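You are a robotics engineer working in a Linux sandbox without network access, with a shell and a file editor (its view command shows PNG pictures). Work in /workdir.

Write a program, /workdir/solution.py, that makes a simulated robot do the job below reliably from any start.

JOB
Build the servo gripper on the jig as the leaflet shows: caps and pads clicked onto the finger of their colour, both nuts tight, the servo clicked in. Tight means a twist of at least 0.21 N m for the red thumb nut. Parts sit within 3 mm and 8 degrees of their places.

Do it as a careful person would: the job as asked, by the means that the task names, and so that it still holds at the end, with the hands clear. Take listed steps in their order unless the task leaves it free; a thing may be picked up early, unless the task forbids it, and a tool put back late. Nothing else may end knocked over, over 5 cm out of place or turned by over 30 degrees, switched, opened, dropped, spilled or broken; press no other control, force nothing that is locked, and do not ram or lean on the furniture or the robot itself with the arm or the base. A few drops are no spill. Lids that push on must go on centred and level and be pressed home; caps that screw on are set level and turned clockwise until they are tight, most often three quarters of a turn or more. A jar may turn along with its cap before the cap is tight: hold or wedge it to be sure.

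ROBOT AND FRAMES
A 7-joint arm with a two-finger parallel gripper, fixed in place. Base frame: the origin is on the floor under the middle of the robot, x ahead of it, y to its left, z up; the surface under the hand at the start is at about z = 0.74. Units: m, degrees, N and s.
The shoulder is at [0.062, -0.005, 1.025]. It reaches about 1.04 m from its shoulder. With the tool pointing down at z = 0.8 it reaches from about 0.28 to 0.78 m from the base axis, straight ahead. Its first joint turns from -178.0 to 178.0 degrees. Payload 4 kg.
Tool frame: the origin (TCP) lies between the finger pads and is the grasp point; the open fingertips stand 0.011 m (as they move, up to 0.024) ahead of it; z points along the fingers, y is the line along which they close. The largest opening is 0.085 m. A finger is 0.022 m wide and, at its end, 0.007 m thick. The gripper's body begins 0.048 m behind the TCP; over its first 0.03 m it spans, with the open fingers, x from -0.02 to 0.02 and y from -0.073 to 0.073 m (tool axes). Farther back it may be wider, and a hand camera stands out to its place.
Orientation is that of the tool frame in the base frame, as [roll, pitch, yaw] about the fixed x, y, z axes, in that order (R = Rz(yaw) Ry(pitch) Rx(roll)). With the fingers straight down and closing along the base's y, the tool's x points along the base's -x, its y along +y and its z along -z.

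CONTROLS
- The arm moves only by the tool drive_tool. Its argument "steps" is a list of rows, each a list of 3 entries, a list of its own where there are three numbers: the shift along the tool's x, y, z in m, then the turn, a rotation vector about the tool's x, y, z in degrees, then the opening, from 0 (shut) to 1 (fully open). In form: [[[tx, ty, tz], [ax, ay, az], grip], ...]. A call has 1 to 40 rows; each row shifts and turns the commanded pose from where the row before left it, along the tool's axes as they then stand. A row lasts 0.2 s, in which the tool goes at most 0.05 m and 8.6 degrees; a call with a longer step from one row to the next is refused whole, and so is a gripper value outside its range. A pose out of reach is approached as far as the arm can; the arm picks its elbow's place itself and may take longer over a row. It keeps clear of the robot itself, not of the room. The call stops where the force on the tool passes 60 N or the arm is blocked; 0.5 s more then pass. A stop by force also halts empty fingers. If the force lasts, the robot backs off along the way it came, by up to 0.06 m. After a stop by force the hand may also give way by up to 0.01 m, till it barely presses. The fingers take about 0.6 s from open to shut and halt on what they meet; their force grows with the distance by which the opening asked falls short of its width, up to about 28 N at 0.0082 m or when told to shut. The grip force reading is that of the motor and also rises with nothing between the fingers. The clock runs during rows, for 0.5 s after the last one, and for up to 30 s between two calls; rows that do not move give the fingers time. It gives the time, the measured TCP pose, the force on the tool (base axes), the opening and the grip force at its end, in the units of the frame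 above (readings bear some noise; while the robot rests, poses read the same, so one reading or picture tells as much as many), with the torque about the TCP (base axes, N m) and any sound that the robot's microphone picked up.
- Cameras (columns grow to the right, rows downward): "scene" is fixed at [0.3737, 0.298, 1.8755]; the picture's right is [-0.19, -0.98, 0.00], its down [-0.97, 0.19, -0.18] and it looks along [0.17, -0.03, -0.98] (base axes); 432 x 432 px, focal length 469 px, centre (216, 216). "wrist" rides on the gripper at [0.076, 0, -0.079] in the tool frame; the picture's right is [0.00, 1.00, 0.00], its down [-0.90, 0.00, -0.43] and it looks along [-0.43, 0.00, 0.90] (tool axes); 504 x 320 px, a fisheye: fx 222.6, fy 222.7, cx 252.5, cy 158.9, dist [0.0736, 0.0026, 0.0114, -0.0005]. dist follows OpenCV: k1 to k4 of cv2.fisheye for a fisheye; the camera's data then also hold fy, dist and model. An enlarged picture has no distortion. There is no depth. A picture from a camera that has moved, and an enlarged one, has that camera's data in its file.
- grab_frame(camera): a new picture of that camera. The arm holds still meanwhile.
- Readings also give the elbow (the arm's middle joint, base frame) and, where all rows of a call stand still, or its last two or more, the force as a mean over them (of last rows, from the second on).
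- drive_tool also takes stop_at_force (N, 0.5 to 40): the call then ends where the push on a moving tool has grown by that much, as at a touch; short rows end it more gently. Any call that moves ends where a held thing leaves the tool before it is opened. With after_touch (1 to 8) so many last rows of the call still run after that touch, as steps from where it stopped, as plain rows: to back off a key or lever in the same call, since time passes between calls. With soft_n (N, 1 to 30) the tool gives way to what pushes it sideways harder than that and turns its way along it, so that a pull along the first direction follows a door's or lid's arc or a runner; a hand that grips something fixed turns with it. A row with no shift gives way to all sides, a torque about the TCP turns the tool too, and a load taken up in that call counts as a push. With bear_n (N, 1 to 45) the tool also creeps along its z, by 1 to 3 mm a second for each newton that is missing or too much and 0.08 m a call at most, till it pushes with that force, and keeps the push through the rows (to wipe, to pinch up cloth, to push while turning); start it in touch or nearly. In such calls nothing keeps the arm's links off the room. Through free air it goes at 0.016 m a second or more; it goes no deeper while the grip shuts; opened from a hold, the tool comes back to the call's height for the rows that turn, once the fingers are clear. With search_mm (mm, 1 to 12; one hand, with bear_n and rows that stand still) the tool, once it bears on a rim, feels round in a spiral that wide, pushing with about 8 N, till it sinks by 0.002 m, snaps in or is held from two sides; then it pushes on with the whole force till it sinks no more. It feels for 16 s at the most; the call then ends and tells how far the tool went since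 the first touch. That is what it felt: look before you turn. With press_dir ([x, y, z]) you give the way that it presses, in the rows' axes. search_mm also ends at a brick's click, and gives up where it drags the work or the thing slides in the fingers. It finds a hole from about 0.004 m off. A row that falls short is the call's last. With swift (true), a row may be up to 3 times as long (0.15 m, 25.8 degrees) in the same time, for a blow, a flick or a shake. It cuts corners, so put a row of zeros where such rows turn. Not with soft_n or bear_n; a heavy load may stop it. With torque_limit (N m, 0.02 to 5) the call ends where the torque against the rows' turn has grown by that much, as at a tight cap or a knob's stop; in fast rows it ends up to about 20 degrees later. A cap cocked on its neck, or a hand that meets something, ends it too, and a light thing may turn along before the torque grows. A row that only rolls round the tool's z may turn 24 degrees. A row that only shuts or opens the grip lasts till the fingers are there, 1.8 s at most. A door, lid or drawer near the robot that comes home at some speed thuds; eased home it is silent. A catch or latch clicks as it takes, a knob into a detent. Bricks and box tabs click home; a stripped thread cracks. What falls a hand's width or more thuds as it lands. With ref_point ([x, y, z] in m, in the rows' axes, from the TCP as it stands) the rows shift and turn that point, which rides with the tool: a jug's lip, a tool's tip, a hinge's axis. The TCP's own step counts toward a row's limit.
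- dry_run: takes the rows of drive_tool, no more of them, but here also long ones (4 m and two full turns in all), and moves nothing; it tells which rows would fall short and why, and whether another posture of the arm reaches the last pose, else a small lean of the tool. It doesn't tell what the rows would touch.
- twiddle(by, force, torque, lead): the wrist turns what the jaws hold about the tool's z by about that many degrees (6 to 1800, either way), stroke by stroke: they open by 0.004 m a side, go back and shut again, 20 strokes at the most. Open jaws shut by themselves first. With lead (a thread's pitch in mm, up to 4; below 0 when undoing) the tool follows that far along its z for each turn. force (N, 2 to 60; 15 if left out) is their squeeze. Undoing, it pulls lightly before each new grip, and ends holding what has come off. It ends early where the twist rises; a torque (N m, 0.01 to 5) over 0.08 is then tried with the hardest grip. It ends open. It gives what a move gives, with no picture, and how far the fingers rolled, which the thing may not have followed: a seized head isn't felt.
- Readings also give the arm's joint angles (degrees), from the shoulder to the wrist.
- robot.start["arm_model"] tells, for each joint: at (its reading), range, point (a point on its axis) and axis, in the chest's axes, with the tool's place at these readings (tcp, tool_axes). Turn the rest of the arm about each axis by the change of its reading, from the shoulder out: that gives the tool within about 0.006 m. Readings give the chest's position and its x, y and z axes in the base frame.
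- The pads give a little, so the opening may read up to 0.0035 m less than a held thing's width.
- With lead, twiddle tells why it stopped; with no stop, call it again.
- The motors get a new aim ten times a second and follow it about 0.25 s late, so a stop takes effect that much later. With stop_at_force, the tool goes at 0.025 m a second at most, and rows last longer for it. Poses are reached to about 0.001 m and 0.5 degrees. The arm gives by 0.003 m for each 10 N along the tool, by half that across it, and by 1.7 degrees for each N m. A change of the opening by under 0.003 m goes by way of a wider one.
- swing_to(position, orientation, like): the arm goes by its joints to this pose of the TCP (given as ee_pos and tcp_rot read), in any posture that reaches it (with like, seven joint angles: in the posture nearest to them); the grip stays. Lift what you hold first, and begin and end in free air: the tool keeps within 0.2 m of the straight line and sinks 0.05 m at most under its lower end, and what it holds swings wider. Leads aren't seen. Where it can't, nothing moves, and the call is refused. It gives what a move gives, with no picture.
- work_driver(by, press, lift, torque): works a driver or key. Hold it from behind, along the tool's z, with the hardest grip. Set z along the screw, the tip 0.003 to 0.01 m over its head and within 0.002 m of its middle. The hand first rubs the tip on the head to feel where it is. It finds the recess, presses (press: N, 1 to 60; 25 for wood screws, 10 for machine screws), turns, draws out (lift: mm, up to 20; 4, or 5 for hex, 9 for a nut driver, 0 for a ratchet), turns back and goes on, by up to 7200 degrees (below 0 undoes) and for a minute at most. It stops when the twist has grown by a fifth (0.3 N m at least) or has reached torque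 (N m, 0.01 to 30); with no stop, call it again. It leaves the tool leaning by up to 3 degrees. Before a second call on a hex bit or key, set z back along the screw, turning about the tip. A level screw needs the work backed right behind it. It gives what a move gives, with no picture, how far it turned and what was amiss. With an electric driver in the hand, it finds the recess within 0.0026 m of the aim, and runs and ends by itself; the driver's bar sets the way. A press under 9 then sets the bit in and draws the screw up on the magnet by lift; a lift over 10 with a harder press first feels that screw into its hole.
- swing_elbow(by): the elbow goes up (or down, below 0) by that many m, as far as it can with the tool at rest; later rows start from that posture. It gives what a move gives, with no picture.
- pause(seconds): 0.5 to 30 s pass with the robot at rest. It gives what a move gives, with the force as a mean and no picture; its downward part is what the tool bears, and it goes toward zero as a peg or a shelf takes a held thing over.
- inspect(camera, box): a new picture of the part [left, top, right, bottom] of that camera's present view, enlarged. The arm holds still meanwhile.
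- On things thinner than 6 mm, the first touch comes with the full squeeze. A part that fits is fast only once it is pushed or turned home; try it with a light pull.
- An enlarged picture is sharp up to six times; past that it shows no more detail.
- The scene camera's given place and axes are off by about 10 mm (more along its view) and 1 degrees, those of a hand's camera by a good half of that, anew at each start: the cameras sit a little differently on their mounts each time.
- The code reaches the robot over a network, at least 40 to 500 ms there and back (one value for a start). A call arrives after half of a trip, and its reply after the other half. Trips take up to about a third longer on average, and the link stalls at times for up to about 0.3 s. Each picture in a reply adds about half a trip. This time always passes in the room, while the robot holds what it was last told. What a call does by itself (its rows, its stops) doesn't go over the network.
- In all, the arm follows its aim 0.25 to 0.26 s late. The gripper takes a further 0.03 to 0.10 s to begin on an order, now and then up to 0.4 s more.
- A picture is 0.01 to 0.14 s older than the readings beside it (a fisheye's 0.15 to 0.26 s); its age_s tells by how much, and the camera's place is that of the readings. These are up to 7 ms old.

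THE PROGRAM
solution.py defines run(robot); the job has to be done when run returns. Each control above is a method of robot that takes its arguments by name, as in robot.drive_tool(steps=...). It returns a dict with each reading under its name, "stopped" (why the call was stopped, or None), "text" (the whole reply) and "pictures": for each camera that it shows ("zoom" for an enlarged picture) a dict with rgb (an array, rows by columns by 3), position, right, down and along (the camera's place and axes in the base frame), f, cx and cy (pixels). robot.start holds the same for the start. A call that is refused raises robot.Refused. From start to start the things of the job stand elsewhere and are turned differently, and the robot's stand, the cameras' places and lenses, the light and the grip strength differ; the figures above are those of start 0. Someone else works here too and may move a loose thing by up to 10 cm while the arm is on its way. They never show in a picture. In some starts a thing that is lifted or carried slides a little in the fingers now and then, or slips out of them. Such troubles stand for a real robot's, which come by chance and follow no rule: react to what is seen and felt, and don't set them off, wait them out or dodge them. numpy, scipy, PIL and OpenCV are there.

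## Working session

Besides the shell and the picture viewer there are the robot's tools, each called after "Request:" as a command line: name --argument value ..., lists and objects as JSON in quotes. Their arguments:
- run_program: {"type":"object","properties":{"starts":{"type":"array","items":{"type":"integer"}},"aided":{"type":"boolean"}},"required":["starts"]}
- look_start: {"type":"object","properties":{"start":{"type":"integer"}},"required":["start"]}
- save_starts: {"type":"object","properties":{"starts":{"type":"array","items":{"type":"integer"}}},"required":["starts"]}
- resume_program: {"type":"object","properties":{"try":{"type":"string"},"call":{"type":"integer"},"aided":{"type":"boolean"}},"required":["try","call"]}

Start 0 reads:
clock: 0.0
ee_pos: [0.542, -0.0379, 0.9882]
tcp_rot: [180.0, 0.0, -180.0]
ft_force: [-0.7, -0.2, -0.3]
torque: [0.03, 0.02, 0.02]
finger_gap: 0.0851
grasp_force: 0.1
joint angles: [20.3, 29.5, 39.9, 84.0, -19.2, 73.5, -158.5]
elbow: [0.2592, 0.0659, 1.3903]
chest position: [-0.0, -0.0001, 1.0248]
chest axes: [[1.0, -0.0004, 0.0], [0.0004, 1.0, 0.0], [0.0, 0.0, 1.0]]
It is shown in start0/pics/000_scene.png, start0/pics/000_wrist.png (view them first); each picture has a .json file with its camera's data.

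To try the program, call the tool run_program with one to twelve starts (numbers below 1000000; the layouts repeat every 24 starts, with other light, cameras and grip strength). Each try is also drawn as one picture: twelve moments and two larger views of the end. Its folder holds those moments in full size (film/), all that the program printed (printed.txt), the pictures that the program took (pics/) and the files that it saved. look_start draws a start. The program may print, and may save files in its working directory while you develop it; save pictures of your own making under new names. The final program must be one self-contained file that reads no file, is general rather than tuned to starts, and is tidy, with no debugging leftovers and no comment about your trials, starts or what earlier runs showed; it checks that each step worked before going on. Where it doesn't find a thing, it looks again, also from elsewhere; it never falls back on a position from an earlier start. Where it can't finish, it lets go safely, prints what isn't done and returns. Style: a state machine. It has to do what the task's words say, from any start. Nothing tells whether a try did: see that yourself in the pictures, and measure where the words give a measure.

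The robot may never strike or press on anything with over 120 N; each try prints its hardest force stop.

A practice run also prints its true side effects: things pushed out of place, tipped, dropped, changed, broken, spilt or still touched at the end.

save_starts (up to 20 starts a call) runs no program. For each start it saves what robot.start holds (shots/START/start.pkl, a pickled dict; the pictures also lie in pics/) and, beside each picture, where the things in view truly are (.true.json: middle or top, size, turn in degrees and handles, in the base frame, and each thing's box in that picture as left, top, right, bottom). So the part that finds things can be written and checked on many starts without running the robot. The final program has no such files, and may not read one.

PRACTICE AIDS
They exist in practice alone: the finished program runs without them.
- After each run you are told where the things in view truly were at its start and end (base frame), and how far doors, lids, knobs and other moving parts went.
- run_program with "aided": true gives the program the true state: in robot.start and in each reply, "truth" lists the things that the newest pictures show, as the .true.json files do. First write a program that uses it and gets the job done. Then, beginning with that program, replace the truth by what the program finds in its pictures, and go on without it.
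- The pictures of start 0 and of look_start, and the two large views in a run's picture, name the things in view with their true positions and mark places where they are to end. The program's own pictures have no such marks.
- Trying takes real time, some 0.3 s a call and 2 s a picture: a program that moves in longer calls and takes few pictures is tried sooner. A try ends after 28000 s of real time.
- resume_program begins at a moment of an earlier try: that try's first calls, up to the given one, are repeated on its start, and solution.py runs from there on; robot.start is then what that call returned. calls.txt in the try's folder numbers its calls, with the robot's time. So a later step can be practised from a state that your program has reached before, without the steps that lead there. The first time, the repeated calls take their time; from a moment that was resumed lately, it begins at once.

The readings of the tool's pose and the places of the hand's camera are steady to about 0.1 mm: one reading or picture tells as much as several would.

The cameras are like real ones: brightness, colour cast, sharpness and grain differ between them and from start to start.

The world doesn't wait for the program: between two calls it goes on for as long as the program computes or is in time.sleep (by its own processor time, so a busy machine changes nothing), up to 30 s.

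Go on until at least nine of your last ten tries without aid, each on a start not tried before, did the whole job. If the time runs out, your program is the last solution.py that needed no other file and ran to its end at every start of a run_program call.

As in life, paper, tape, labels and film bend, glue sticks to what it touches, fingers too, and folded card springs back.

```bash
cd /workdir; ls -laR . | head -50; cat start0/pics/*.json; nproc; free -g; python3 -V
```

```text
.:
total 16
drwxr-xr-x  4 agent agent 4096 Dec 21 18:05 .
drwxr-xr-x 22 root  root  4096 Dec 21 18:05 ..
drwxr-xr-x  2 agent agent 4096 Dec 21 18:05 pics
drwxr-xr-x  3 agent agent 4096 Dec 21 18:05 start0

./pics:
total 8
drwxr-xr-x 2 agent agent 4096 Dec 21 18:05 .
drwxr-xr-x 4 agent agent 4096 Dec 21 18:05 ..

./start0:
total 12
drwxr-xr-x 3 agent agent 4096 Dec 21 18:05 .
drwxr-xr-x 4 agent agent 4096 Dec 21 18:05 ..
drwxr-xr-x 2 agent agent 4096 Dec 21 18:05 pics

./start0/pics:
total 512
drwxr-xr-x 2 agent agent   4096 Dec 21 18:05 .
drwxr-xr-x 3 agent agent   4096 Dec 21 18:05 ..
-rw-r--r-- 1 agent agent    197 Jan  1  1970 000_scene.json
-rw-r--r-- 1 agent agent 267303 Jan  1  1970 000_scene.png
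-rw-r--r-- 1 agent agent    270 Jan  1  1970 000_wrist.json
-rw-r--r-- 1 agent agent 236425 Jan  1  1970 000_wrist.png
{"position": [0.3737, 0.298, 1.8755], "right": [-0.1887, -0.982, 0.0], "down": [-0.9665, 0.1857, -0.1773], "along": [0.1742, -0.0335, -0.9841], "f": 469.0, "cx": 216.0, "cy": 216.0, "age_s": 0.102}{"position": [0.4653, -0.0374, 1.067], "right": [0.0014, 1.0, 0.0005], "down": [0.902, -0.0015, 0.4317], "along": [0.4317, -0.0002, -0.902], "f": 222.6, "cx": 252.5, "cy": 158.9, "fy": 222.7, "dist": [0.0736, 0.0026, 0.0114, -0.0005], "model": "fisheye", "age_s": 0.185}2
               total        used        free      shared  buff/cache   available
Mem:               3           0           3           0           0           3
Swap:              0           0           0
Python 3.13.15
```

View /workdir/start0/pics/000_scene.png

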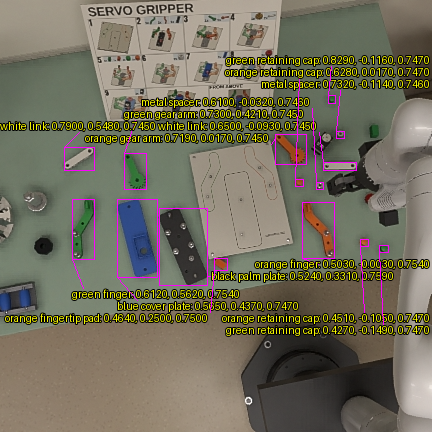

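View /workdir/start0/pics/000_wrist.png

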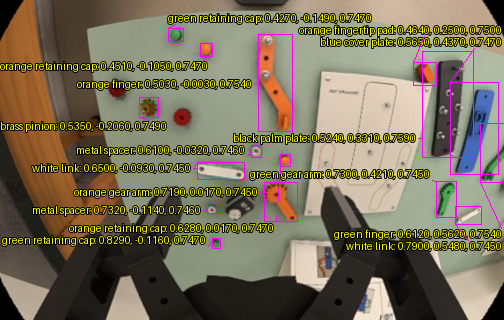

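Request:
save_starts --starts '[0,1,2,3,4,5,6,7,8,9,10,11]'

```text
shots/0: start.pkl, pics/000_scene.true.json, pics/000_wrist.true.json
shots/1: start.pkl, pics/000_scene.true.json, pics/000_wrist.true.json
shots/2: start.pkl, pics/000_scene.true.json, pics/000_wrist.true.json
shots/3: start.pkl, pics/000_scene.true.json, pics/000_wrist.true.json
shots/4: start.pkl, pics/000_scene.true.json, pics/000_wrist.true.json
shots/5: start.pkl, pics/000_scene.true.json, pics/000_wrist.true.json
shots/6: start.pkl, pics/000_scene.true.json, pics/000_wrist.true.json
shots/7: start.pkl, pics/000_scene.true.json, pics/000_wrist.true.json
shots/8: start.pkl, pics/000_scene.true.json, pics/000_wrist.true.json
shots/9: start.pkl, pics/000_scene.true.json, pics/000_wrist.true.json
shots/10: start.pkl, pics/000_scene.true.json, pics/000_wrist.true.json
shots/11: start.pkl, pics/000_scene.true.json, pics/000_wrist.true.json
```

```bash
cd /workdir; cat > solution.py <<'EOF'
import numpy as np, pickle
from PIL import Image
def run(robot):
    print({k:v for k,v in robot.start.items() if k not in('pictures',)})
    for i,box in enumerate([[70,0,290,130],[80,0,152,72],[140,0,212,72],[205,0,277,72],[85,50,157,122],[145,45,217,117],[210,40,282,112],[180,130,310,260],[270,80,390,200],[290,180,410,300],[50,130,210,290],[0,160,140,320]]):
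        r=robot.inspect(camera='scene',box=box)
        print(r['text'])
        print(r['pictures']['zoom']['rgb'].shape)
EOF
```

```text
(no output)
```

Request:
run_program --starts '[0]' --aided true

```text
start 0: the program ran to its end; ended at 3 s after 12 calls; force stops 0; side effects: none; picture: runs/002_start0/film.png
truly, at the start (base frame, m): black palm plate middle [0.524, 0.331, 0.759], turned -77.0 degrees; orange finger middle [0.503, -0.003, 0.754], turned -93.0 degrees; orange gear arm middle [0.719, 0.017, 0.745], turned 7.0 degrees; white link middle [0.65, -0.093, 0.745], turned -99.0 degrees; green finger middle [0.612, 0.562, 0.754], turned -94.0 degrees; green gear arm middle [0.73, 0.421, 0.745], turned -143.0 degrees; white link middle [0.79, 0.548, 0.745], turned 115.0 degrees; brass pinion middle [0.535, -0.206, 0.749], turned -95.0 degrees; blue cover plate middle [0.565, 0.437, 0.747], turned -85.0 degrees; metal spacer middle [0.732, -0.114, 0.746], turned -107.0 degrees; metal spacer middle [0.61, -0.032, 0.746], turned -174.0 degrees; orange retaining cap middle [0.628, 0.017, 0.747], turned 168.0 degrees; orange retaining cap middle [0.451, -0.105, 0.747], turned 32.0 degrees; orange fingertip pad middle [0.464, 0.25, 0.75], turned -45.0 degrees; green retaining cap middle [0.427, -0.149, 0.747], turned 113.0 degrees; green retaining cap middle [0.829, -0.116, 0.747], turned 62.0 degrees
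truly, at the end (base frame, m): black palm plate middle [0.524, 0.331, 0.759], turned -77.0 degrees; orange finger middle [0.503, -0.003, 0.754], turned -93.0 degrees; orange gear arm middle [0.719, 0.017, 0.745], turned 7.0 degrees; white link middle [0.65, -0.093, 0.745], turned -99.0 degrees; green finger middle [0.612, 0.562, 0.754], turned -94.0 degrees; green gear arm middle [0.73, 0.421, 0.745], turned -143.0 degrees; white link middle [0.79, 0.548, 0.745], turned 115.0 degrees; brass pinion middle [0.535, -0.206, 0.749], turned -95.0 degrees; blue cover plate middle [0.565, 0.437, 0.747], turned -85.0 degrees; metal spacer middle [0.732, -0.114, 0.746], turned -107.0 degrees; metal spacer middle [0.61, -0.032, 0.746], turned -174.0 degrees; orange retaining cap middle [0.628, 0.017, 0.747], turned 168.0 degrees; orange retaining cap middle [0.451, -0.105, 0.747], turned 32.0 degrees; orange fingertip pad middle [0.464, 0.25, 0.75], turned -45.0 degrees; green retaining cap middle [0.427, -0.149, 0.747], turned 113.0 degrees; green retaining cap middle [0.829, -0.116, 0.747], turned 62.0 degrees
 spacer', 'centre': [0.732, -0.114, 0.746], 'size': [0.016, 0.016, 0.012], 'yaw': -107.0, 'tilt': 0, 'foot_top_z': [0.74, 0.752]}, {'name': 'metal spacer', 'centre': [0.61, -0.032, 0.746], 'size': [0.016, 0.016, 0.012], 'yaw': -174.0, 'tilt': 0, 'foot_top_z': [0.74, 0.752]}, {'name': 'orange retaining cap', 'centre': [0.628, 0.017, 0.747], 'size': [0.016, 0.016, 0.014], 'yaw': 168.0, 'tilt': 0, 'foot_top_z': [0.74, 0.754]}, {'name': 'orange retaining cap', 'centre': [0.451, -0.105, 0.747], 'size': [0.016, 0.016, 0.014], 'yaw': 32.0, 'tilt': 0, 'foot_top_z': [0.74, 0.754]}, {'name': 'orange fingertip pad', 'centre': [0.464, 0.25, 0.75], 'size': [0.016, 0.028, 0.021], 'yaw':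 -45.0, 'tilt': 0, 'foot_top_z': [0.74, 0.761]}, {'name': 'green retaining cap', 'centre': [0.427, -0.149, 0.747], 'size': [0.016, 0.016, 0.014], 'yaw': 113.0, 'tilt': 0, 'foot_top_z': [0.74, 0.754]}, {'name': 'green retaining cap', 'centre': [0.829, -0.116, 0.747], 'size': [0.016, 0.016, 0.014], 'yaw': 62.0, 'tilt': 0, 'foot_top_z': [0.74, 0.754]}], 'arm_model': {'at': [20.27, 29.46, 39.92, 84.04, -19.23, 73.45, -158.54], 'range': [[-175.0, 175.0], [-126.0, 126.0], [-175.0, 175.0], [2.0, 145.0], [-175.0, 175.0], [-117.0, 117.0], [-175.0, 175.0]], 'point': [[0.06, 0.0, -0.1284], [0.0619, -0.005, 0.0], [0.1611, 0.0248, 0.1832], [0.2599, 0.0665, 0.3643], [0.4474, -0.0008, 0.303], [0.542, -0.0379, 0.2728], [0.5421, -0.0377, 0.1054]], 'axis': [[0.0, 0.0, 1.0], [-0.3464, 0.9381, 0.0], [-0.4614, -0.1704, -0.8707], [0.2584, 0.913, -0.3156], [-0.8921, 0.3509, 0.2847], [0.3661, 0.9306, 0.0001], [-0.0002, 0.0, 1.0]], 'slides': [False, False, False, False, False, False, False], 'tcp': [0.5421, -0.0377, -0.0367], 'tool_axes': [[-1.0, 0.0003, -0.0002], [0.0003, 1.0, 0.0], [0.0002, 0.0, -1.0]]}}
1.96 times; it has an f, cx and cy of its own
(432, 432, 3)
6.00 times; it has an f, cx and cy of its own
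(432, 432, 3)
6.00 times; it has an f, cx and cy of its own
(432, 432, 3)
6.00 times; it has an f, cx and cy of its own
(432, 432, 3)
6.00 times; it has an f, cx and cy of its own
(432, 432, 3)
6.00 times; it has an f, cx and cy of its own
(432, 432, 3)
6.00 times; it has an f, cx and cy of its own
(432, 432, 3)
3.32 times; it has an f, cx and cy of its own
(432, 432, 3)
3.60 times; it has an f, cx and cy of its own
(432, 432, 3)
3.60 times; it has an f, cx and cy of its own
(432, 432, 3)
2.70 times; it has an f, cx and cy of its own
(432, 432, 3)
2.70 times; it has an f, cx and cy of its own
(432, 432, 3)
```

```bash
cd /workdir; ls -R runs/002_start0 | head -70; head -c 3500 runs/002_start0/printed.txt; echo; cat shots/0/pics/000_scene.true.json | head -c 3000; cat runs/002_start0/calls.txt
```

```text
runs/002_start0:
calls.txt
film
film.png
pics
printed.txt
solution.py

runs/002_start0/film:
00_0s.png
01_0s.png
02_0s.png
03_0s.png
04_0s.png
05_0s.png
06_3s.png
07_3s.png
08_3s.png
09_3s.png
10_3s.png
11_3s.png

runs/002_start0/pics:
000_scene.json
000_scene.png
000_wrist.json
000_wrist.png
001_zoom.json
001_zoom.png
002_zoom.json
002_zoom.png
003_zoom.json
003_zoom.png
004_zoom.json
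004_zoom.png
005_zoom.json
005_zoom.png
006_zoom.json
006_zoom.png
007_zoom.json
007_zoom.png
008_zoom.json
008_zoom.png
009_zoom.json
009_zoom.png
010_zoom.json
010_zoom.png
011_zoom.json
011_zoom.png
012_zoom.json
012_zoom.png
{'stopped': None, 'text': 'clock: 0.0\nee_pos: [0.542, -0.0379, 0.9882]\ntcp_rot: [180.0, 0.0, -180.0]\nft_force: [-0.7, -0.2, -0.3]\ntorque: [0.03, 0.02, 0.02]\nfinger_gap: 0.0851\ngrasp_force: 0.1\njoint angles: [20.3, 29.5, 39.9, 84.0, -19.2, 73.5, -158.5]\nelbow: [0.2592, 0.0659, 1.3903]\nchest position: [-0.0, -0.0001, 1.0248]\nchest axes: [[1.0, -0.0004, 0.0], [0.0004, 1.0, 0.0], [0.0, 0.0, 1.0]]', 'clock': 0.0, 'ee_pos': [0.542, -0.0379, 0.9882], 'tcp_rot': [180.0, 0.0, -180.0], 'ft_force': [-0.7, -0.2, -0.3], 'torque': [0.03, 0.02, 0.02], 'finger_gap': 0.0851, 'grasp_force': 0.1, 'joint angles': [20.3, 29.5, 39.9, 84.0, -19.2, 73.5, -158.5], 'elbow': [0.2592, 0.0659, 1.3903], 'chest position': [-0.0, -0.0001, 1.0248], 'chest axes': [[1.0, -0.0004, 0.0], [0.0004, 1.0, 0.0], [0.0, 0.0, 1.0]], 'truth': [{'name': 'black palm plate', 'centre': [0.524, 0.331, 0.759], 'size': [0.056, 0.186, 0.038], 'yaw': -77.0, 'tilt': 0, 'foot_top_z': [0.74, 0.778]}, {'name': 'orange finger', 'centre': [0.503, -0.003, 0.754], 'size': [0.054, 0.144, 0.028], 'yaw': -93.0, 'tilt': 0, 'foot_top_z': [0.74, 0.768]}, {'name': 'orange gear arm', 'centre': [0.719, 0.017, 0.745], 'size': [0.09, 0.058, 0.01], 'yaw': 7.0, 'tilt': 0, 'foot_top_z': [0.74, 0.75]}, {'name': 'white link', 'centre': [0.65, -0.093, 0.745], 'size': [0.083, 0.018, 0.01], 'yaw': -99.0, 'tilt': 0, 'foot_top_z': [0.74, 0.75]}, {'name': 'green finger', 'centre': [0.612, 0.562, 0.754], 'size': [0.054, 0.144, 0.028], 'yaw': -94.0, 'tilt': 0, 'foot_top_z': [0.74, 0.768]}, {'name': 'green gear arm', 'centre':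 [0.73, 0.421, 0.745], 'size': [0.09, 0.058, 0.01], 'yaw': -143.0, 'tilt': 0, 'foot_top_z': [0.74, 0.75]}, {'name': 'white link', 'centre': [0.79, 0.548, 0.745], 'size': [0.083, 0.018, 0.01], 'yaw': 115.0, 'tilt': 0, 'foot_top_z': [0.74, 0.75]}, {'name': 'brass pinion', 'centre': [0.535, -0.206, 0.749], 'size': [0.028, 0.029, 0.019], 'yaw': -95.0, 'tilt': 0, 'foot_top_z': [0.74, 0.759]}, {'name': 'blue cover plate', 'centre': [0.565, 0.437, 0.747], 'size': [0.056, 0.186, 0.014], 'yaw': -85.0, 'tilt': 0, 'foot_top_z': [0.74, 0.754]}, {'name': 'metal spacer', 'centre': [0.732, -0.114, 0.746], 'size': [0.016, 0.016, 0.012], 'yaw': -107.0, 'tilt': 0, 'foot_top_z': [0.74, 0.752]}, {'name': 'metal spacer', 'centre': [0.61, -0.032, 0.746], 'size': [0.016, 0.016, 0.012], 'yaw': -174.0, 'tilt': 0, 'foot_top_z': [0.74, 0.752]}, {'name': 'orange retaining cap', 'centre': [0.628, 0.017, 0.747], 'size': [0.016, 0.016, 0.014], 'yaw': 168.0, 'tilt': 0, 'foot_top_z': [0.74, 0.754]}, {'name': 'orange retaining cap', 'centre': [0.451, -0.105, 0.747], 'size': [0.016, 0.016, 0.014], 'yaw': 32.0, 'tilt': 0, 'foot_top_z': [0.74, 0.754]}, {'name': 'orange fingertip pad', 'centre': [0.464, 0.25, 0.75], 'size': [0.016, 0.028, 0.021], 'yaw': -45.0, 'tilt': 0, 'foot_top_z': [0.74, 0.761]}, {'name': 'green retaining cap', 'centre': [0.427, -0.149, 0.747], 'size': [0.016, 0.016, 0.014], 'yaw': 113.0, 'tilt': 0, 'foot_top_z': [0.74, 0.754]}, {'name': 'green retaining cap', 'centre': [0.829, -0.116, 0.747], 'size': [0.016, 0.016, 0.014], 'yaw': 62.0, 'tilt': 0, 'foot_top_z': [0.74, 0.754]}], 'arm_model': {'at': [20.27, 29.46, 39.92, 84.04, -19.23, 73.45, -158.54], 'range': [[-175.0, 175.0], [-126.0, 126.0], [-175.0, 175.0], [2.0, 145.0], [-175.0, 175.0], [-117.0, 117.0], [-175.0, 175.0]], 'point': [[0.06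, 0.0, -0.1284], [0.0619, -0.005, 0.0], [0.1611, 0.0248, 0.1832], [0.2599, 0.0665, 0.3643], [0.4474, -0.0008, 0.303], [0
{"time_s": 0.0, "things": [{"name": "black palm plate", "centre": [0.524, 0.331, 0.759], "size": [0.056, 0.186, 0.038], "yaw": -77.0, "tilt": 0, "foot_top_z": [0.74, 0.778], "box": [159, 208, 207, 285]}, {"name": "orange finger", "centre": [0.503, -0.003, 0.754], "size": [0.054, 0.144, 0.028], "yaw": -93.0, "tilt": 0, "foot_top_z": [0.74, 0.768], "box": [302, 202, 334, 258]}, {"name": "orange gear arm", "centre": [0.719, 0.017, 0.745], "size": [0.09, 0.058, 0.01], "yaw": 7.0, "tilt": 0, "foot_top_z": [0.74, 0.75], "box": [275, 134, 306, 164]}, {"name": "white link", "centre": [0.65, -0.093, 0.745], "size": [0.083, 0.018, 0.01], "yaw": -99.0, "tilt": 0, "foot_top_z": [0.74, 0.75], "box": [323, 162, 356, 170]}, {"name": "green finger", "centre": [0.612, 0.562, 0.754], "size": [0.054, 0.144, 0.028], "yaw": -94.0, "tilt": 0, "foot_top_z": [0.74, 0.768], "box": [72, 199, 94, 259]}, {"name": "green gear arm", "centre": [0.73, 0.421, 0.745], "size": [0.09, 0.058, 0.01], "yaw": -143.0, "tilt": 0, "foot_top_z": [0.74, 0.75], "box": [124, 153, 146, 189]}, {"name": "white link", "centre": [0.79, 0.548, 0.745], "size": [0.083, 0.018, 0.01], "yaw": 115.0, "tilt": 0, "foot_top_z": [0.74, 0.75], "box": [64, 147, 94, 170]}, {"name": "brass pinion", "centre": [0.535, -0.206, 0.749], "size": [0.028, 0.029, 0.019], "yaw": -95.0, "tilt": 0, "foot_top_z": [0.74, 0.759]}, {"name": "blue cover plate", "centre": [0.565, 0.437, 0.747], "size": [0.056, 0.186, 0.014], "yaw": -85.0, "tilt": 0, "foot_top_z": [0.74, 0.754], "box": [117, 199, 157, 277]}, {"name": "metal spacer", "centre": [0.732, -0.114, 0.746], "size": [0.016, 0.016, 0.012], "yaw": -107.0, "tilt": 0, "foot_top_z":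 [0.74, 0.752], "box": [336, 131, 344, 138]}, {"name": "metal spacer", "centre": [0.61, -0.032, 0.746], "size": [0.016, 0.016, 0.012], "yaw": -174.0, "tilt": 0, "foot_top_z": [0.74, 0.752], "box": [316, 182, 323, 189]}, {"name": "orange retaining cap", "centre": [0.628, 0.017, 0.747], "size": [0.016, 0.016, 0.014], "yaw": 168.0, "tilt": 0, "foot_top_z": [0.74, 0.754], "box": [295, 179, 303, 186]}, {"name": "orange retaining cap", "centre": [0.451, -0.105, 0.747], "size": [0.016, 0.016, 0.014], "yaw": 32.0, "tilt": 0, "foot_top_z": [0.74, 0.754], "box": [360, 239, 368, 246]}, {"name": "orange fingertip pad", "centre": [0.464, 0.25, 0.75], "size": [0.016, 0.028, 0.021], "yaw": -45.0, "tilt": 0, "foot_top_z": [0.74, 0.761], "box": [214, 258, 227, 270]}, {"name": "green retaining cap", "centre": [0.427, -0.149, 0.747], "size": [0.016, 0.016, 0.014], "yaw": 113.0, "tilt": 0, "foot_top_z": [0.74, 0.754], "box": [379, 245, 388, 252]}, {"name": "green retaining cap", "centre": [0.829, -0.116, 0.747], "size": [0.016, 0.016, 0.014], "yaw": 62.0, "tilt": 0, "foot_top_z": [0.74, 0.754], "box": [328, 95, 335, 103]}]}1 0.1 s inspect
2 0.3 s inspect
3 0.5 s inspect
4 0.7 s inspect
5 1.0 s inspect
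6 1.2 s inspect
7 1.4 s inspect
8 1.7 s inspect
9 1.9 s inspect
10 2.1 s inspect
11 2.3 s inspect
12 2.5 s inspect
```

View /workdir/runs/002_start0/film.png

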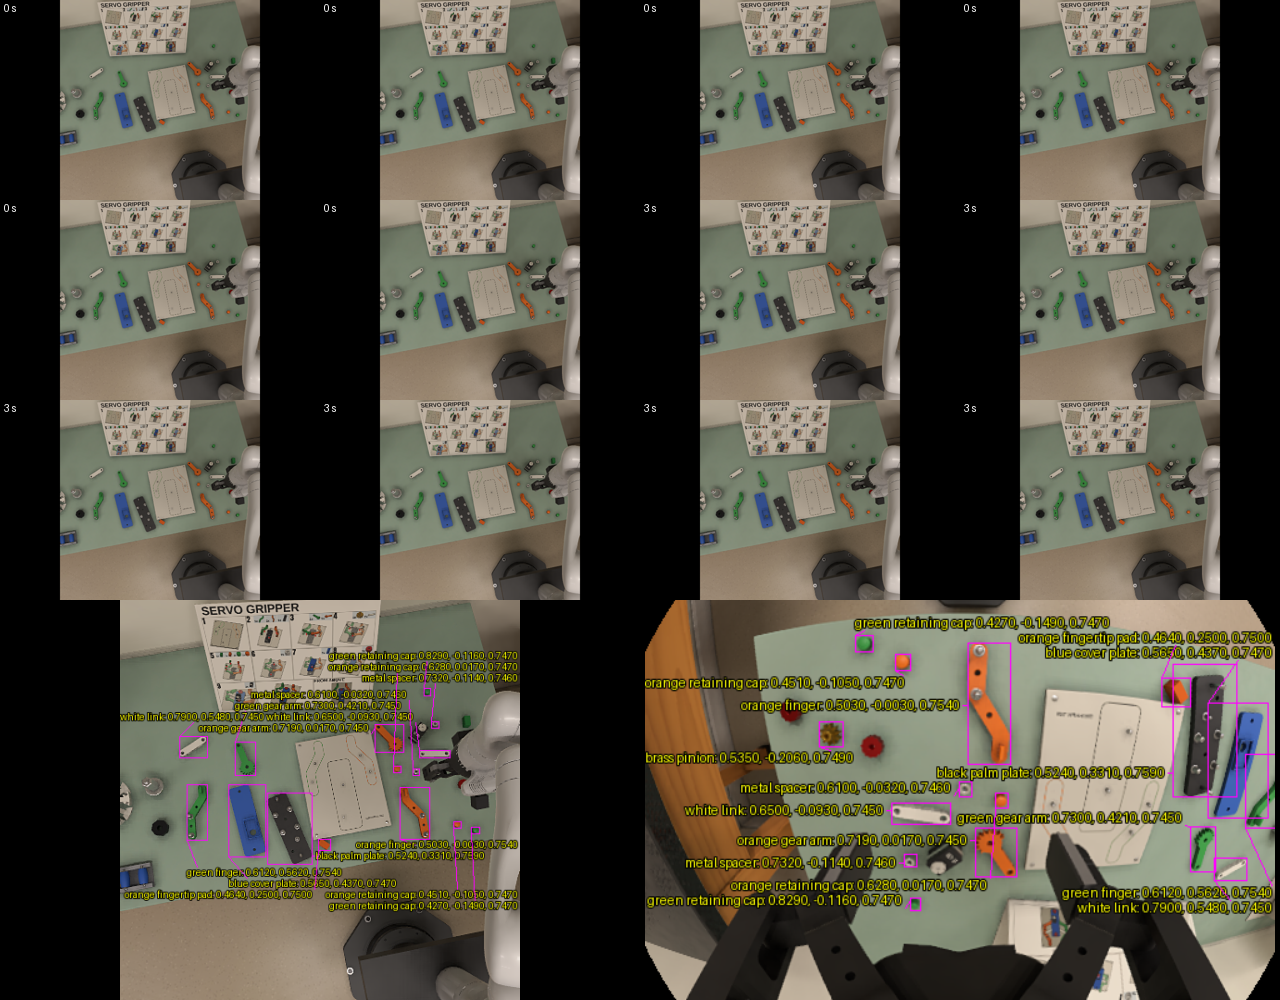

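```bash
cd /workdir; mkdir -p tmp; cat > mont.py <<'EOF'
import sys
from PIL import Image, ImageDraw
def mont(files,out,cols=3,scale=1.0,label=True):
    ims=[Image.open(f).convert('RGB') for f in files]
    ims=[i.resize((int(i.width*scale),int(i.height*scale)),Image.LANCZOS) for i in ims]
    w=max(i.width for i in ims);h=max(i.height for i in ims)
    rows=(len(ims)+cols-1)//cols
    M=Image.new('RGB',(w*cols,h*rows))
    d=ImageDraw.Draw(M)
    for k,i in enumerate(ims):
        M.paste(i,((k%cols)*w,(k//cols)*h))
        if label: d.text(((k%cols)*w+2,(k//cols)*h+2),'/'.join(files[k].split('/')[-3:]).replace('pics/',''),fill=(255,255,0))
    M.save(out)
if __name__=='__main__':
    mont(sys.argv[4:],sys.argv[1],int(sys.argv[2]),float(sys.argv[3]))
EOF
python3 mont.py tmp/a.png 3 1.2 runs/002_start0/pics/00[2-7]_zoom.png; python3 mont.py tmp/b.png 3 1.2 runs/002_start0/pics/0{01,08,09,10,11,12}_zoom.png
```

```text
(no output)
```

View /workdir/tmp/a.png

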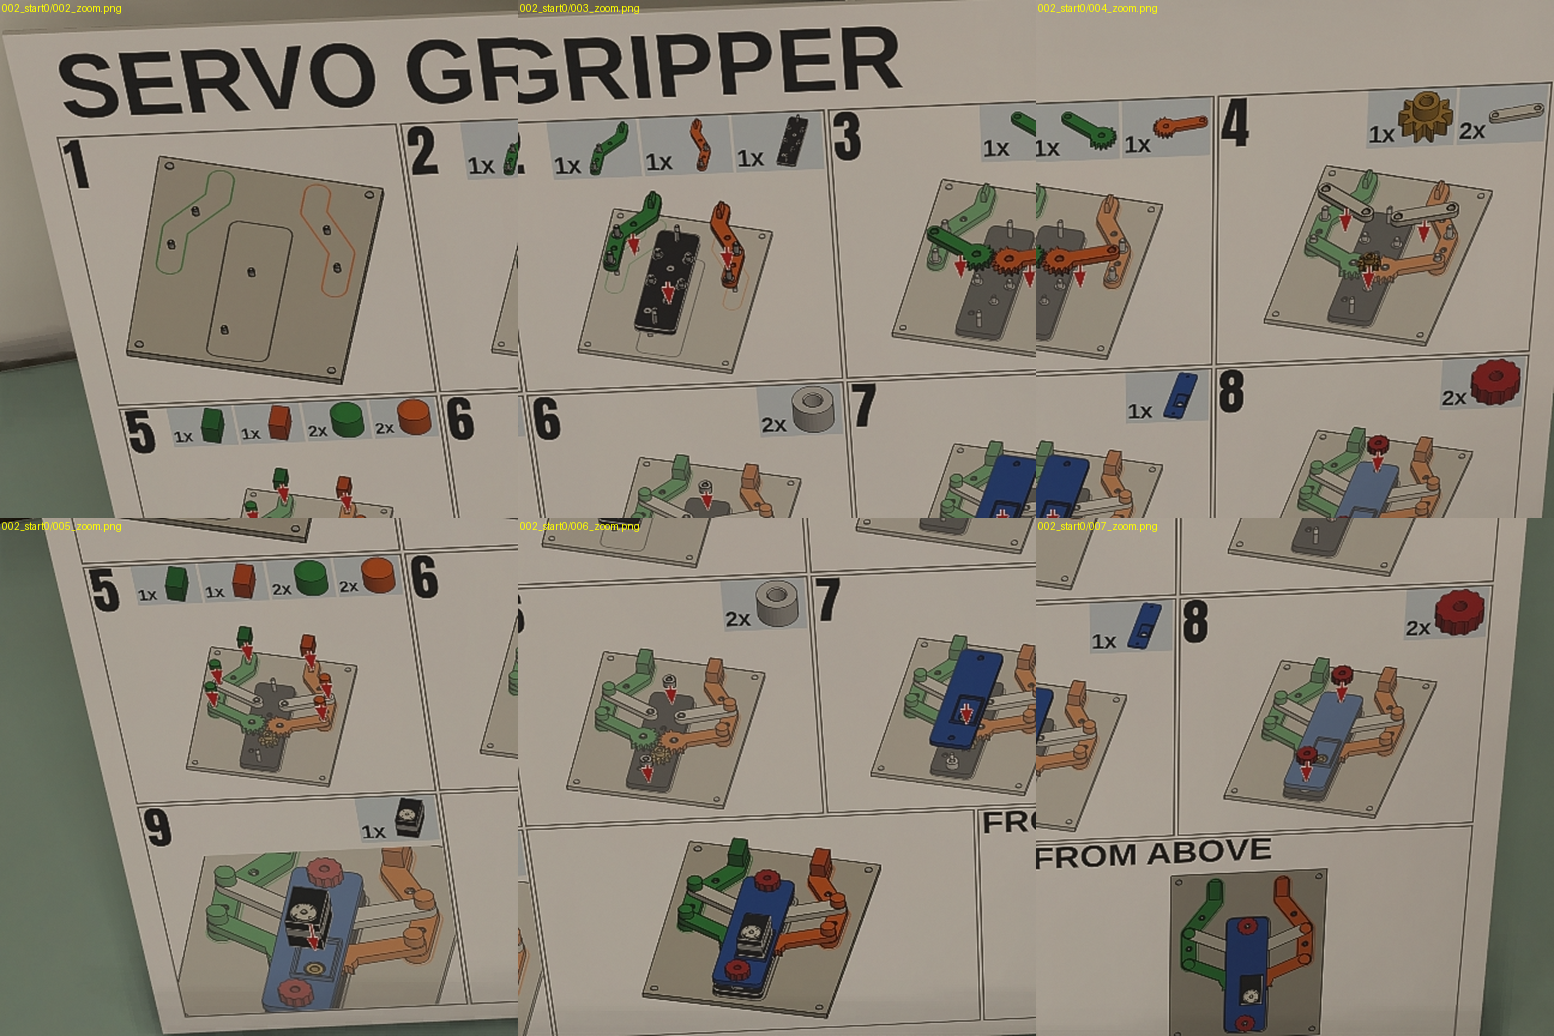

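View /workdir/tmp/b.png

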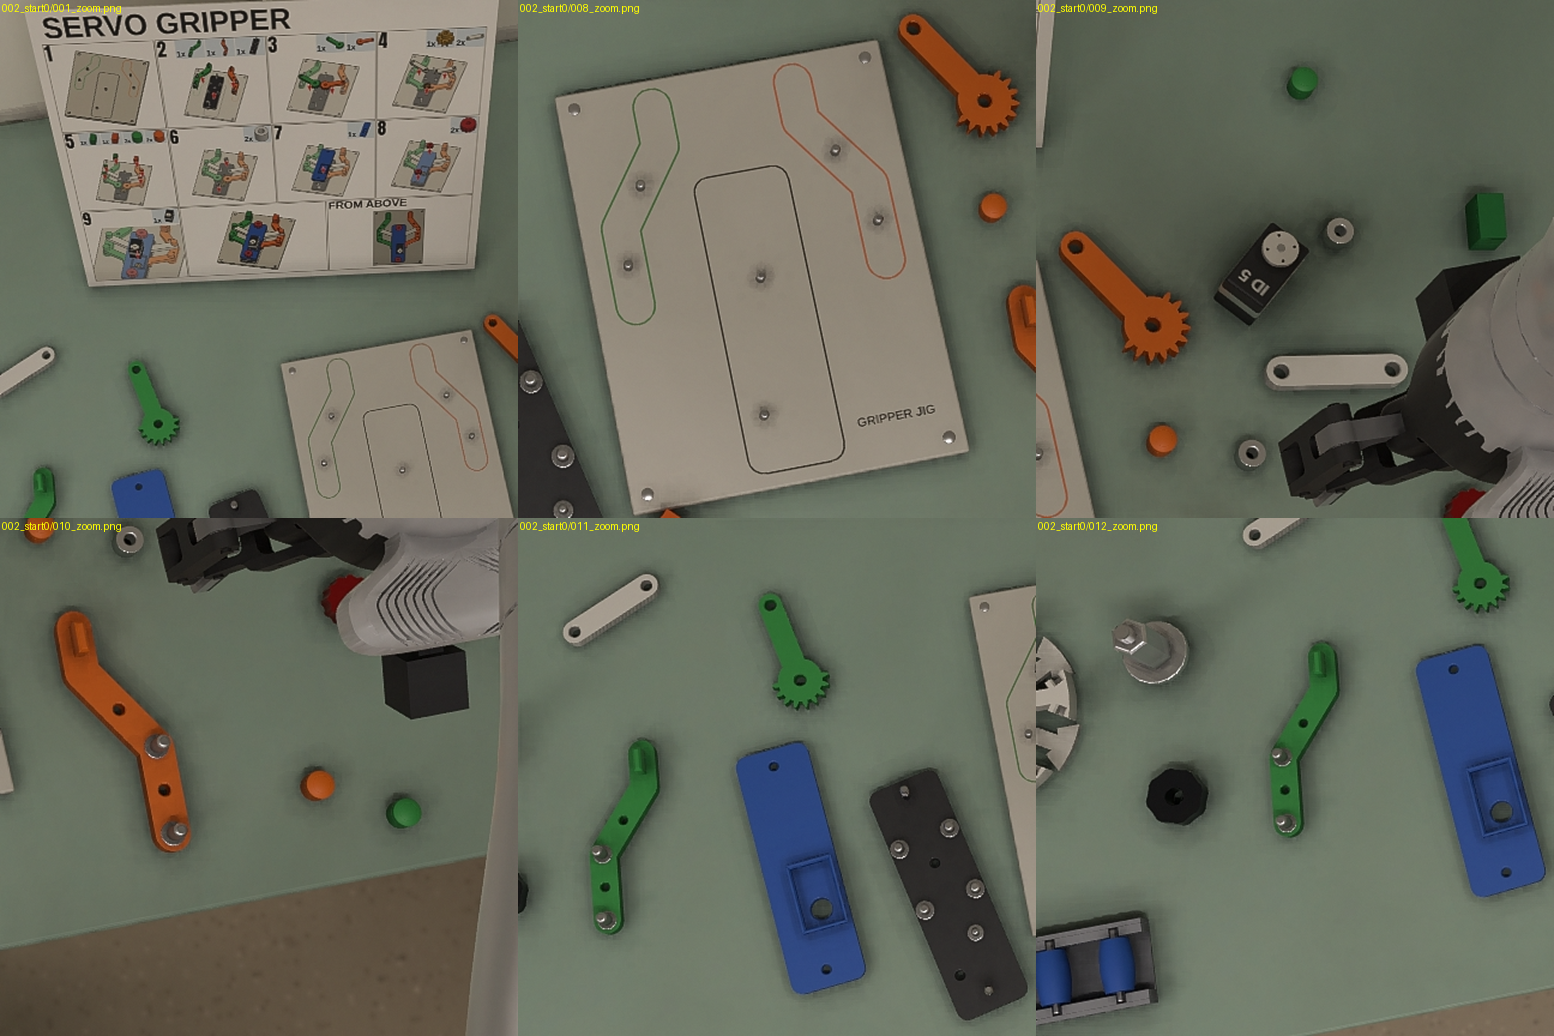

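```bash
cd /workdir; ls shots/1 shots/1/pics; python3 mont.py tmp/a.png 4 1.0 shots/{0,1,2,3,4,5,6,7,8,9,10,11}/pics/000_scene.png; python3 mont.py tmp/b.png 3 1.0 shots/{0,1,2,3,4,5,6,7,8,9,10,11}/pics/000_wrist.png
python3 - <<'EOF'
import json,pickle
for s in range(12):
    st=pickle.load(open(f'shots/{s}/start.pkl','rb'))
    p=st['pictures']
    print(s,st['ee_pos'],st['tcp_rot'],st['joint angles'],st['chest position'],'scene',p['scene']['position'],p['scene']['f'],p['scene']['rgb'].shape,'wrist',p['wrist']['position'],p['wrist']['f'],p['wrist']['rgb'].shape)
names={}
for s in range(12):
    for c in('scene','wrist'):
        for t in json.load(open(f'shots/{s}/pics/000_{c}.true.json'))['things']:
            names.setdefault(t['name'],[]).append((s,t))
for n,v in names.items():
    print(n,len(v),v[0][1], set(tuple(t['size']) for s,t in v), set(t['foot_top_z'][0] for s,t in v))
EOF
```

```text
shots/1:
pics
start.pkl

shots/1/pics:
000_scene.json
000_scene.png
000_scene.true.json
000_wrist.json
000_wrist.png
000_wrist.true.json
0 [0.542, -0.0379, 0.9882] [180.0, 0.0, -180.0] [20.3, 29.5, 39.9, 84.0, -19.2, 73.5, -158.5] [-0.0, -0.0001, 1.0248] scene [0.3737 0.298  1.8755] 469.0 (432, 432, 3) wrist [ 0.4653 -0.0374  1.067 ] 222.6 (320, 504, 3)
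1 [0.4981, 0.0635, 1.0357] [-180.0, 0.0, -180.0] [-30.7, 32.6, -65.6, 83.6, 29.7, 82.7, 144.8] [0.0001, -0.0, 1.0248] scene [0.0366 0.3474 1.7882] 365.3 (432, 432, 3) wrist [0.4205 0.0637 1.1156] 222.6 (320, 504, 3)
2 [0.3348, 0.2642, 0.9819] [180.0, 0.0, 180.0] [41.9, 13.9, -2.2, 103.0, 0.6, 63.1, 135.7] [0.0, -0.0, 1.0248] scene [-9.0000e-04  2.0160e-01  2.0993e+00] 528.8 (432, 432, 3) wrist [0.2573 0.2642 1.0619] 222.6 (320, 504, 3)
3 [0.0074, 0.4627, 0.9926] [180.0, 0.0, -180.0] [96.1, 23.9, -0.3, 86.1, 0.1, 70.0, 83.6] [-0.0001, -0.0001, 1.0249] scene [ 0.6653 -0.3375  1.4965] 416.3 (432, 432, 3) wrist [-0.0698  0.4632  1.0725] 222.6 (320, 504, 3)
4 [0.2888, 0.3577, 1.0277] [180.0, 0.0, -180.0] [56.5, 17.1, -0.9, 89.5, 0.3, 73.4, 122.5] [0.0, 0.0001, 1.0249] scene [0.4841 0.0255 1.8154] 359.9 (432, 432, 3) wrist [0.2125 0.3583 1.1076] 222.6 (320, 504, 3)
5 [0.4525, 0.1505, 1.016] [180.0, 0.1, 180.0] [-13.2, 24.1, -49.4, 90.8, 18.8, 73.8, 140.9] [-0.0001, 0.0, 1.0248] scene [-0.083   0.194   2.1481] 552.8 (432, 432, 3) wrist [0.375  0.15   1.0958] 222.6 (320, 504, 3)
6 [0.4972, 0.2193, 0.9971] [-180.0, 0.0, -180.0] [9.3, 29.6, -28.0, 80.0, 14.0, 73.9, 141.9] [0.0001, 0.0002, 1.0248] scene [ 0.14   -0.0523  2.1069] 517.8 (432, 432, 3) wrist [0.4202 0.2185 1.0769] 222.6 (320, 504, 3)
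7 [0.1907, 0.4184, 1.07] [-180.0, 0.0, 180.0] [73.0, 17.6, 0.8, 80.9, -0.3, 81.5, 107.8] [0.0, -0.0001, 1.0247] scene [ 0.5556 -0.4317  1.38  ] 406.5 (432, 432, 3) wrist [0.1145 0.4183 1.1497] 222.6 (320, 504, 3)
8 [0.3663, 0.3999, 0.98] [-180.0, 0.0, -180.0] [57.2, 29.3, 7.8, 79.8, -4.0, 71.2, 131.0] [-0.0, -0.0001, 1.0248] scene [ 0.4098 -0.0413  1.8195] 402.0 (432, 432, 3) wrist [0.2891 0.3998 1.0599] 222.6 (320, 504, 3)
9 [0.4908, -0.043, 1.0138] [-180.0, 0.0, -179.9] [42.6, 37.6, 84.0, 91.6, -37.6, 85.0, -136.3] [0.0001, -0.0, 1.0248] scene [0.1714 0.1222 2.1803] 593.5 (432, 432, 3) wrist [ 0.4135 -0.0436  1.0936] 222.6 (320, 504, 3)
10 [0.3211, 0.3293, 0.9867] [180.0, 0.0, 180.0] [50.4, 18.5, -1.4, 95.5, 0.5, 66.0, 128.0] [0.0001, 0.0001, 1.0248] scene [ 0.2298 -0.1878  1.8181] 439.1 (432, 432, 3) wrist [0.2443 0.3289 1.0665] 222.6 (320, 504, 3)
11 [0.4791, 0.2568, 1.0398] [-180.0, 0.0, -180.0] [19.2, 27.2, -20.2, 73.9, 9.2, 80.5, 141.2] [0.0, 0.0, 1.0248] scene [0.4002 0.1461 1.8305] 391.0 (432, 432, 3) wrist [0.4026 0.257  1.1198] 222.6 (320, 504, 3)
black palm plate 24 {'name': 'black palm plate', 'centre': [0.524, 0.331, 0.759], 'size': [0.056, 0.186, 0.038], 'yaw': -77.0, 'tilt': 0, 'foot_top_z': [0.74, 0.778], 'box': [159, 208, 207, 285]} {(0.056, 0.186, 0.038)} {0.74}
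orange finger 24 {'name': 'orange finger', 'centre': [0.503, -0.003, 0.754], 'size': [0.054, 0.144, 0.028], 'yaw': -93.0, 'tilt': 0, 'foot_top_z': [0.74, 0.768], 'box': [302, 202, 334, 258]} {(0.054, 0.144, 0.028)} {0.74}
orange gear arm 24 {'name': 'orange gear arm', 'centre': [0.719, 0.017, 0.745], 'size': [0.09, 0.058, 0.01], 'yaw': 7.0, 'tilt': 0, 'foot_top_z': [0.74, 0.75], 'box': [275, 134, 306, 164]} {(0.09, 0.058, 0.01)} {0.74}
white link 48 {'name': 'white link', 'centre': [0.65, -0.093, 0.745], 'size': [0.083, 0.018, 0.01], 'yaw': -99.0, 'tilt': 0, 'foot_top_z': [0.74, 0.75], 'box': [323, 162, 356, 170]} {(0.083, 0.018, 0.01)} {0.74}
green finger 24 {'name': 'green finger', 'centre': [0.612, 0.562, 0.754], 'size': [0.054, 0.144, 0.028], 'yaw': -94.0, 'tilt': 0, 'foot_top_z': [0.74, 0.768], 'box': [72, 199, 94, 259]} {(0.054, 0.144, 0.028)} {0.74}
green gear arm 24 {'name': 'green gear arm', 'centre': [0.73, 0.421, 0.745], 'size': [0.09, 0.058, 0.01], 'yaw': -143.0, 'tilt': 0, 'foot_top_z': [0.74, 0.75], 'box': [124, 153, 146, 189]} {(0.09, 0.058, 0.01)} {0.74}
brass pinion 24 {'name': 'brass pinion', 'centre': [0.535, -0.206, 0.749], 'size': [0.028, 0.029, 0.019], 'yaw': -95.0, 'tilt': 0, 'foot_top_z': [0.74, 0.759]} {(0.028, 0.029, 0.019)} {0.74}
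blue cover plate 24 {'name': 'blue cover plate', 'centre': [0.565, 0.437, 0.747], 'size': [0.056, 0.186, 0.014], 'yaw': -85.0, 'tilt': 0, 'foot_top_z': [0.74, 0.754], 'box': [117, 199, 157, 277]} {(0.056, 0.186, 0.014)} {0.74}
metal spacer 48 {'name': 'metal spacer', 'centre': [0.732, -0.114, 0.746], 'size': [0.016, 0.016, 0.012], 'yaw': -107.0, 'tilt': 0, 'foot_top_z': [0.74, 0.752], 'box': [336, 131, 344, 138]} {(0.016, 0.016, 0.012)} {0.74}
orange retaining cap 44 {'name': 'orange retaining cap', 'centre': [0.628, 0.017, 0.747], 'size': [0.016, 0.016, 0.014], 'yaw': 168.0, 'tilt': 0, 'foot_top_z': [0.74, 0.754], 'box': [295, 179, 303, 186]} {(0.016, 0.016, 0.014)} {0.74}
orange fingertip pad 24 {'name': 'orange fingertip pad', 'centre': [0.464, 0.25, 0.75], 'size': [0.016, 0.028, 0.021], 'yaw': -45.0, 'tilt': 0, 'foot_top_z': [0.74, 0.761], 'box': [214, 258, 227, 270]} {(0.016, 0.028, 0.021)} {0.74}
green retaining cap 48 {'name': 'green retaining cap', 'centre': [0.427, -0.149, 0.747], 'size': [0.016, 0.016, 0.014], 'yaw': 113.0, 'tilt': 0, 'foot_top_z': [0.74, 0.754], 'box': [379, 245, 388, 252]} {(0.016, 0.016, 0.014)} {0.74}
green fingertip pad 4 {'name': 'green fingertip pad', 'centre': [0.515, 0.142, 0.75], 'size': [0.016, 0.028, 0.021], 'yaw': -19.0, 'tilt': 0, 'foot_top_z': [0.74, 0.761], 'box': [280, 143, 291, 152]} {(0.016, 0.028, 0.021)} {0.74}
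```

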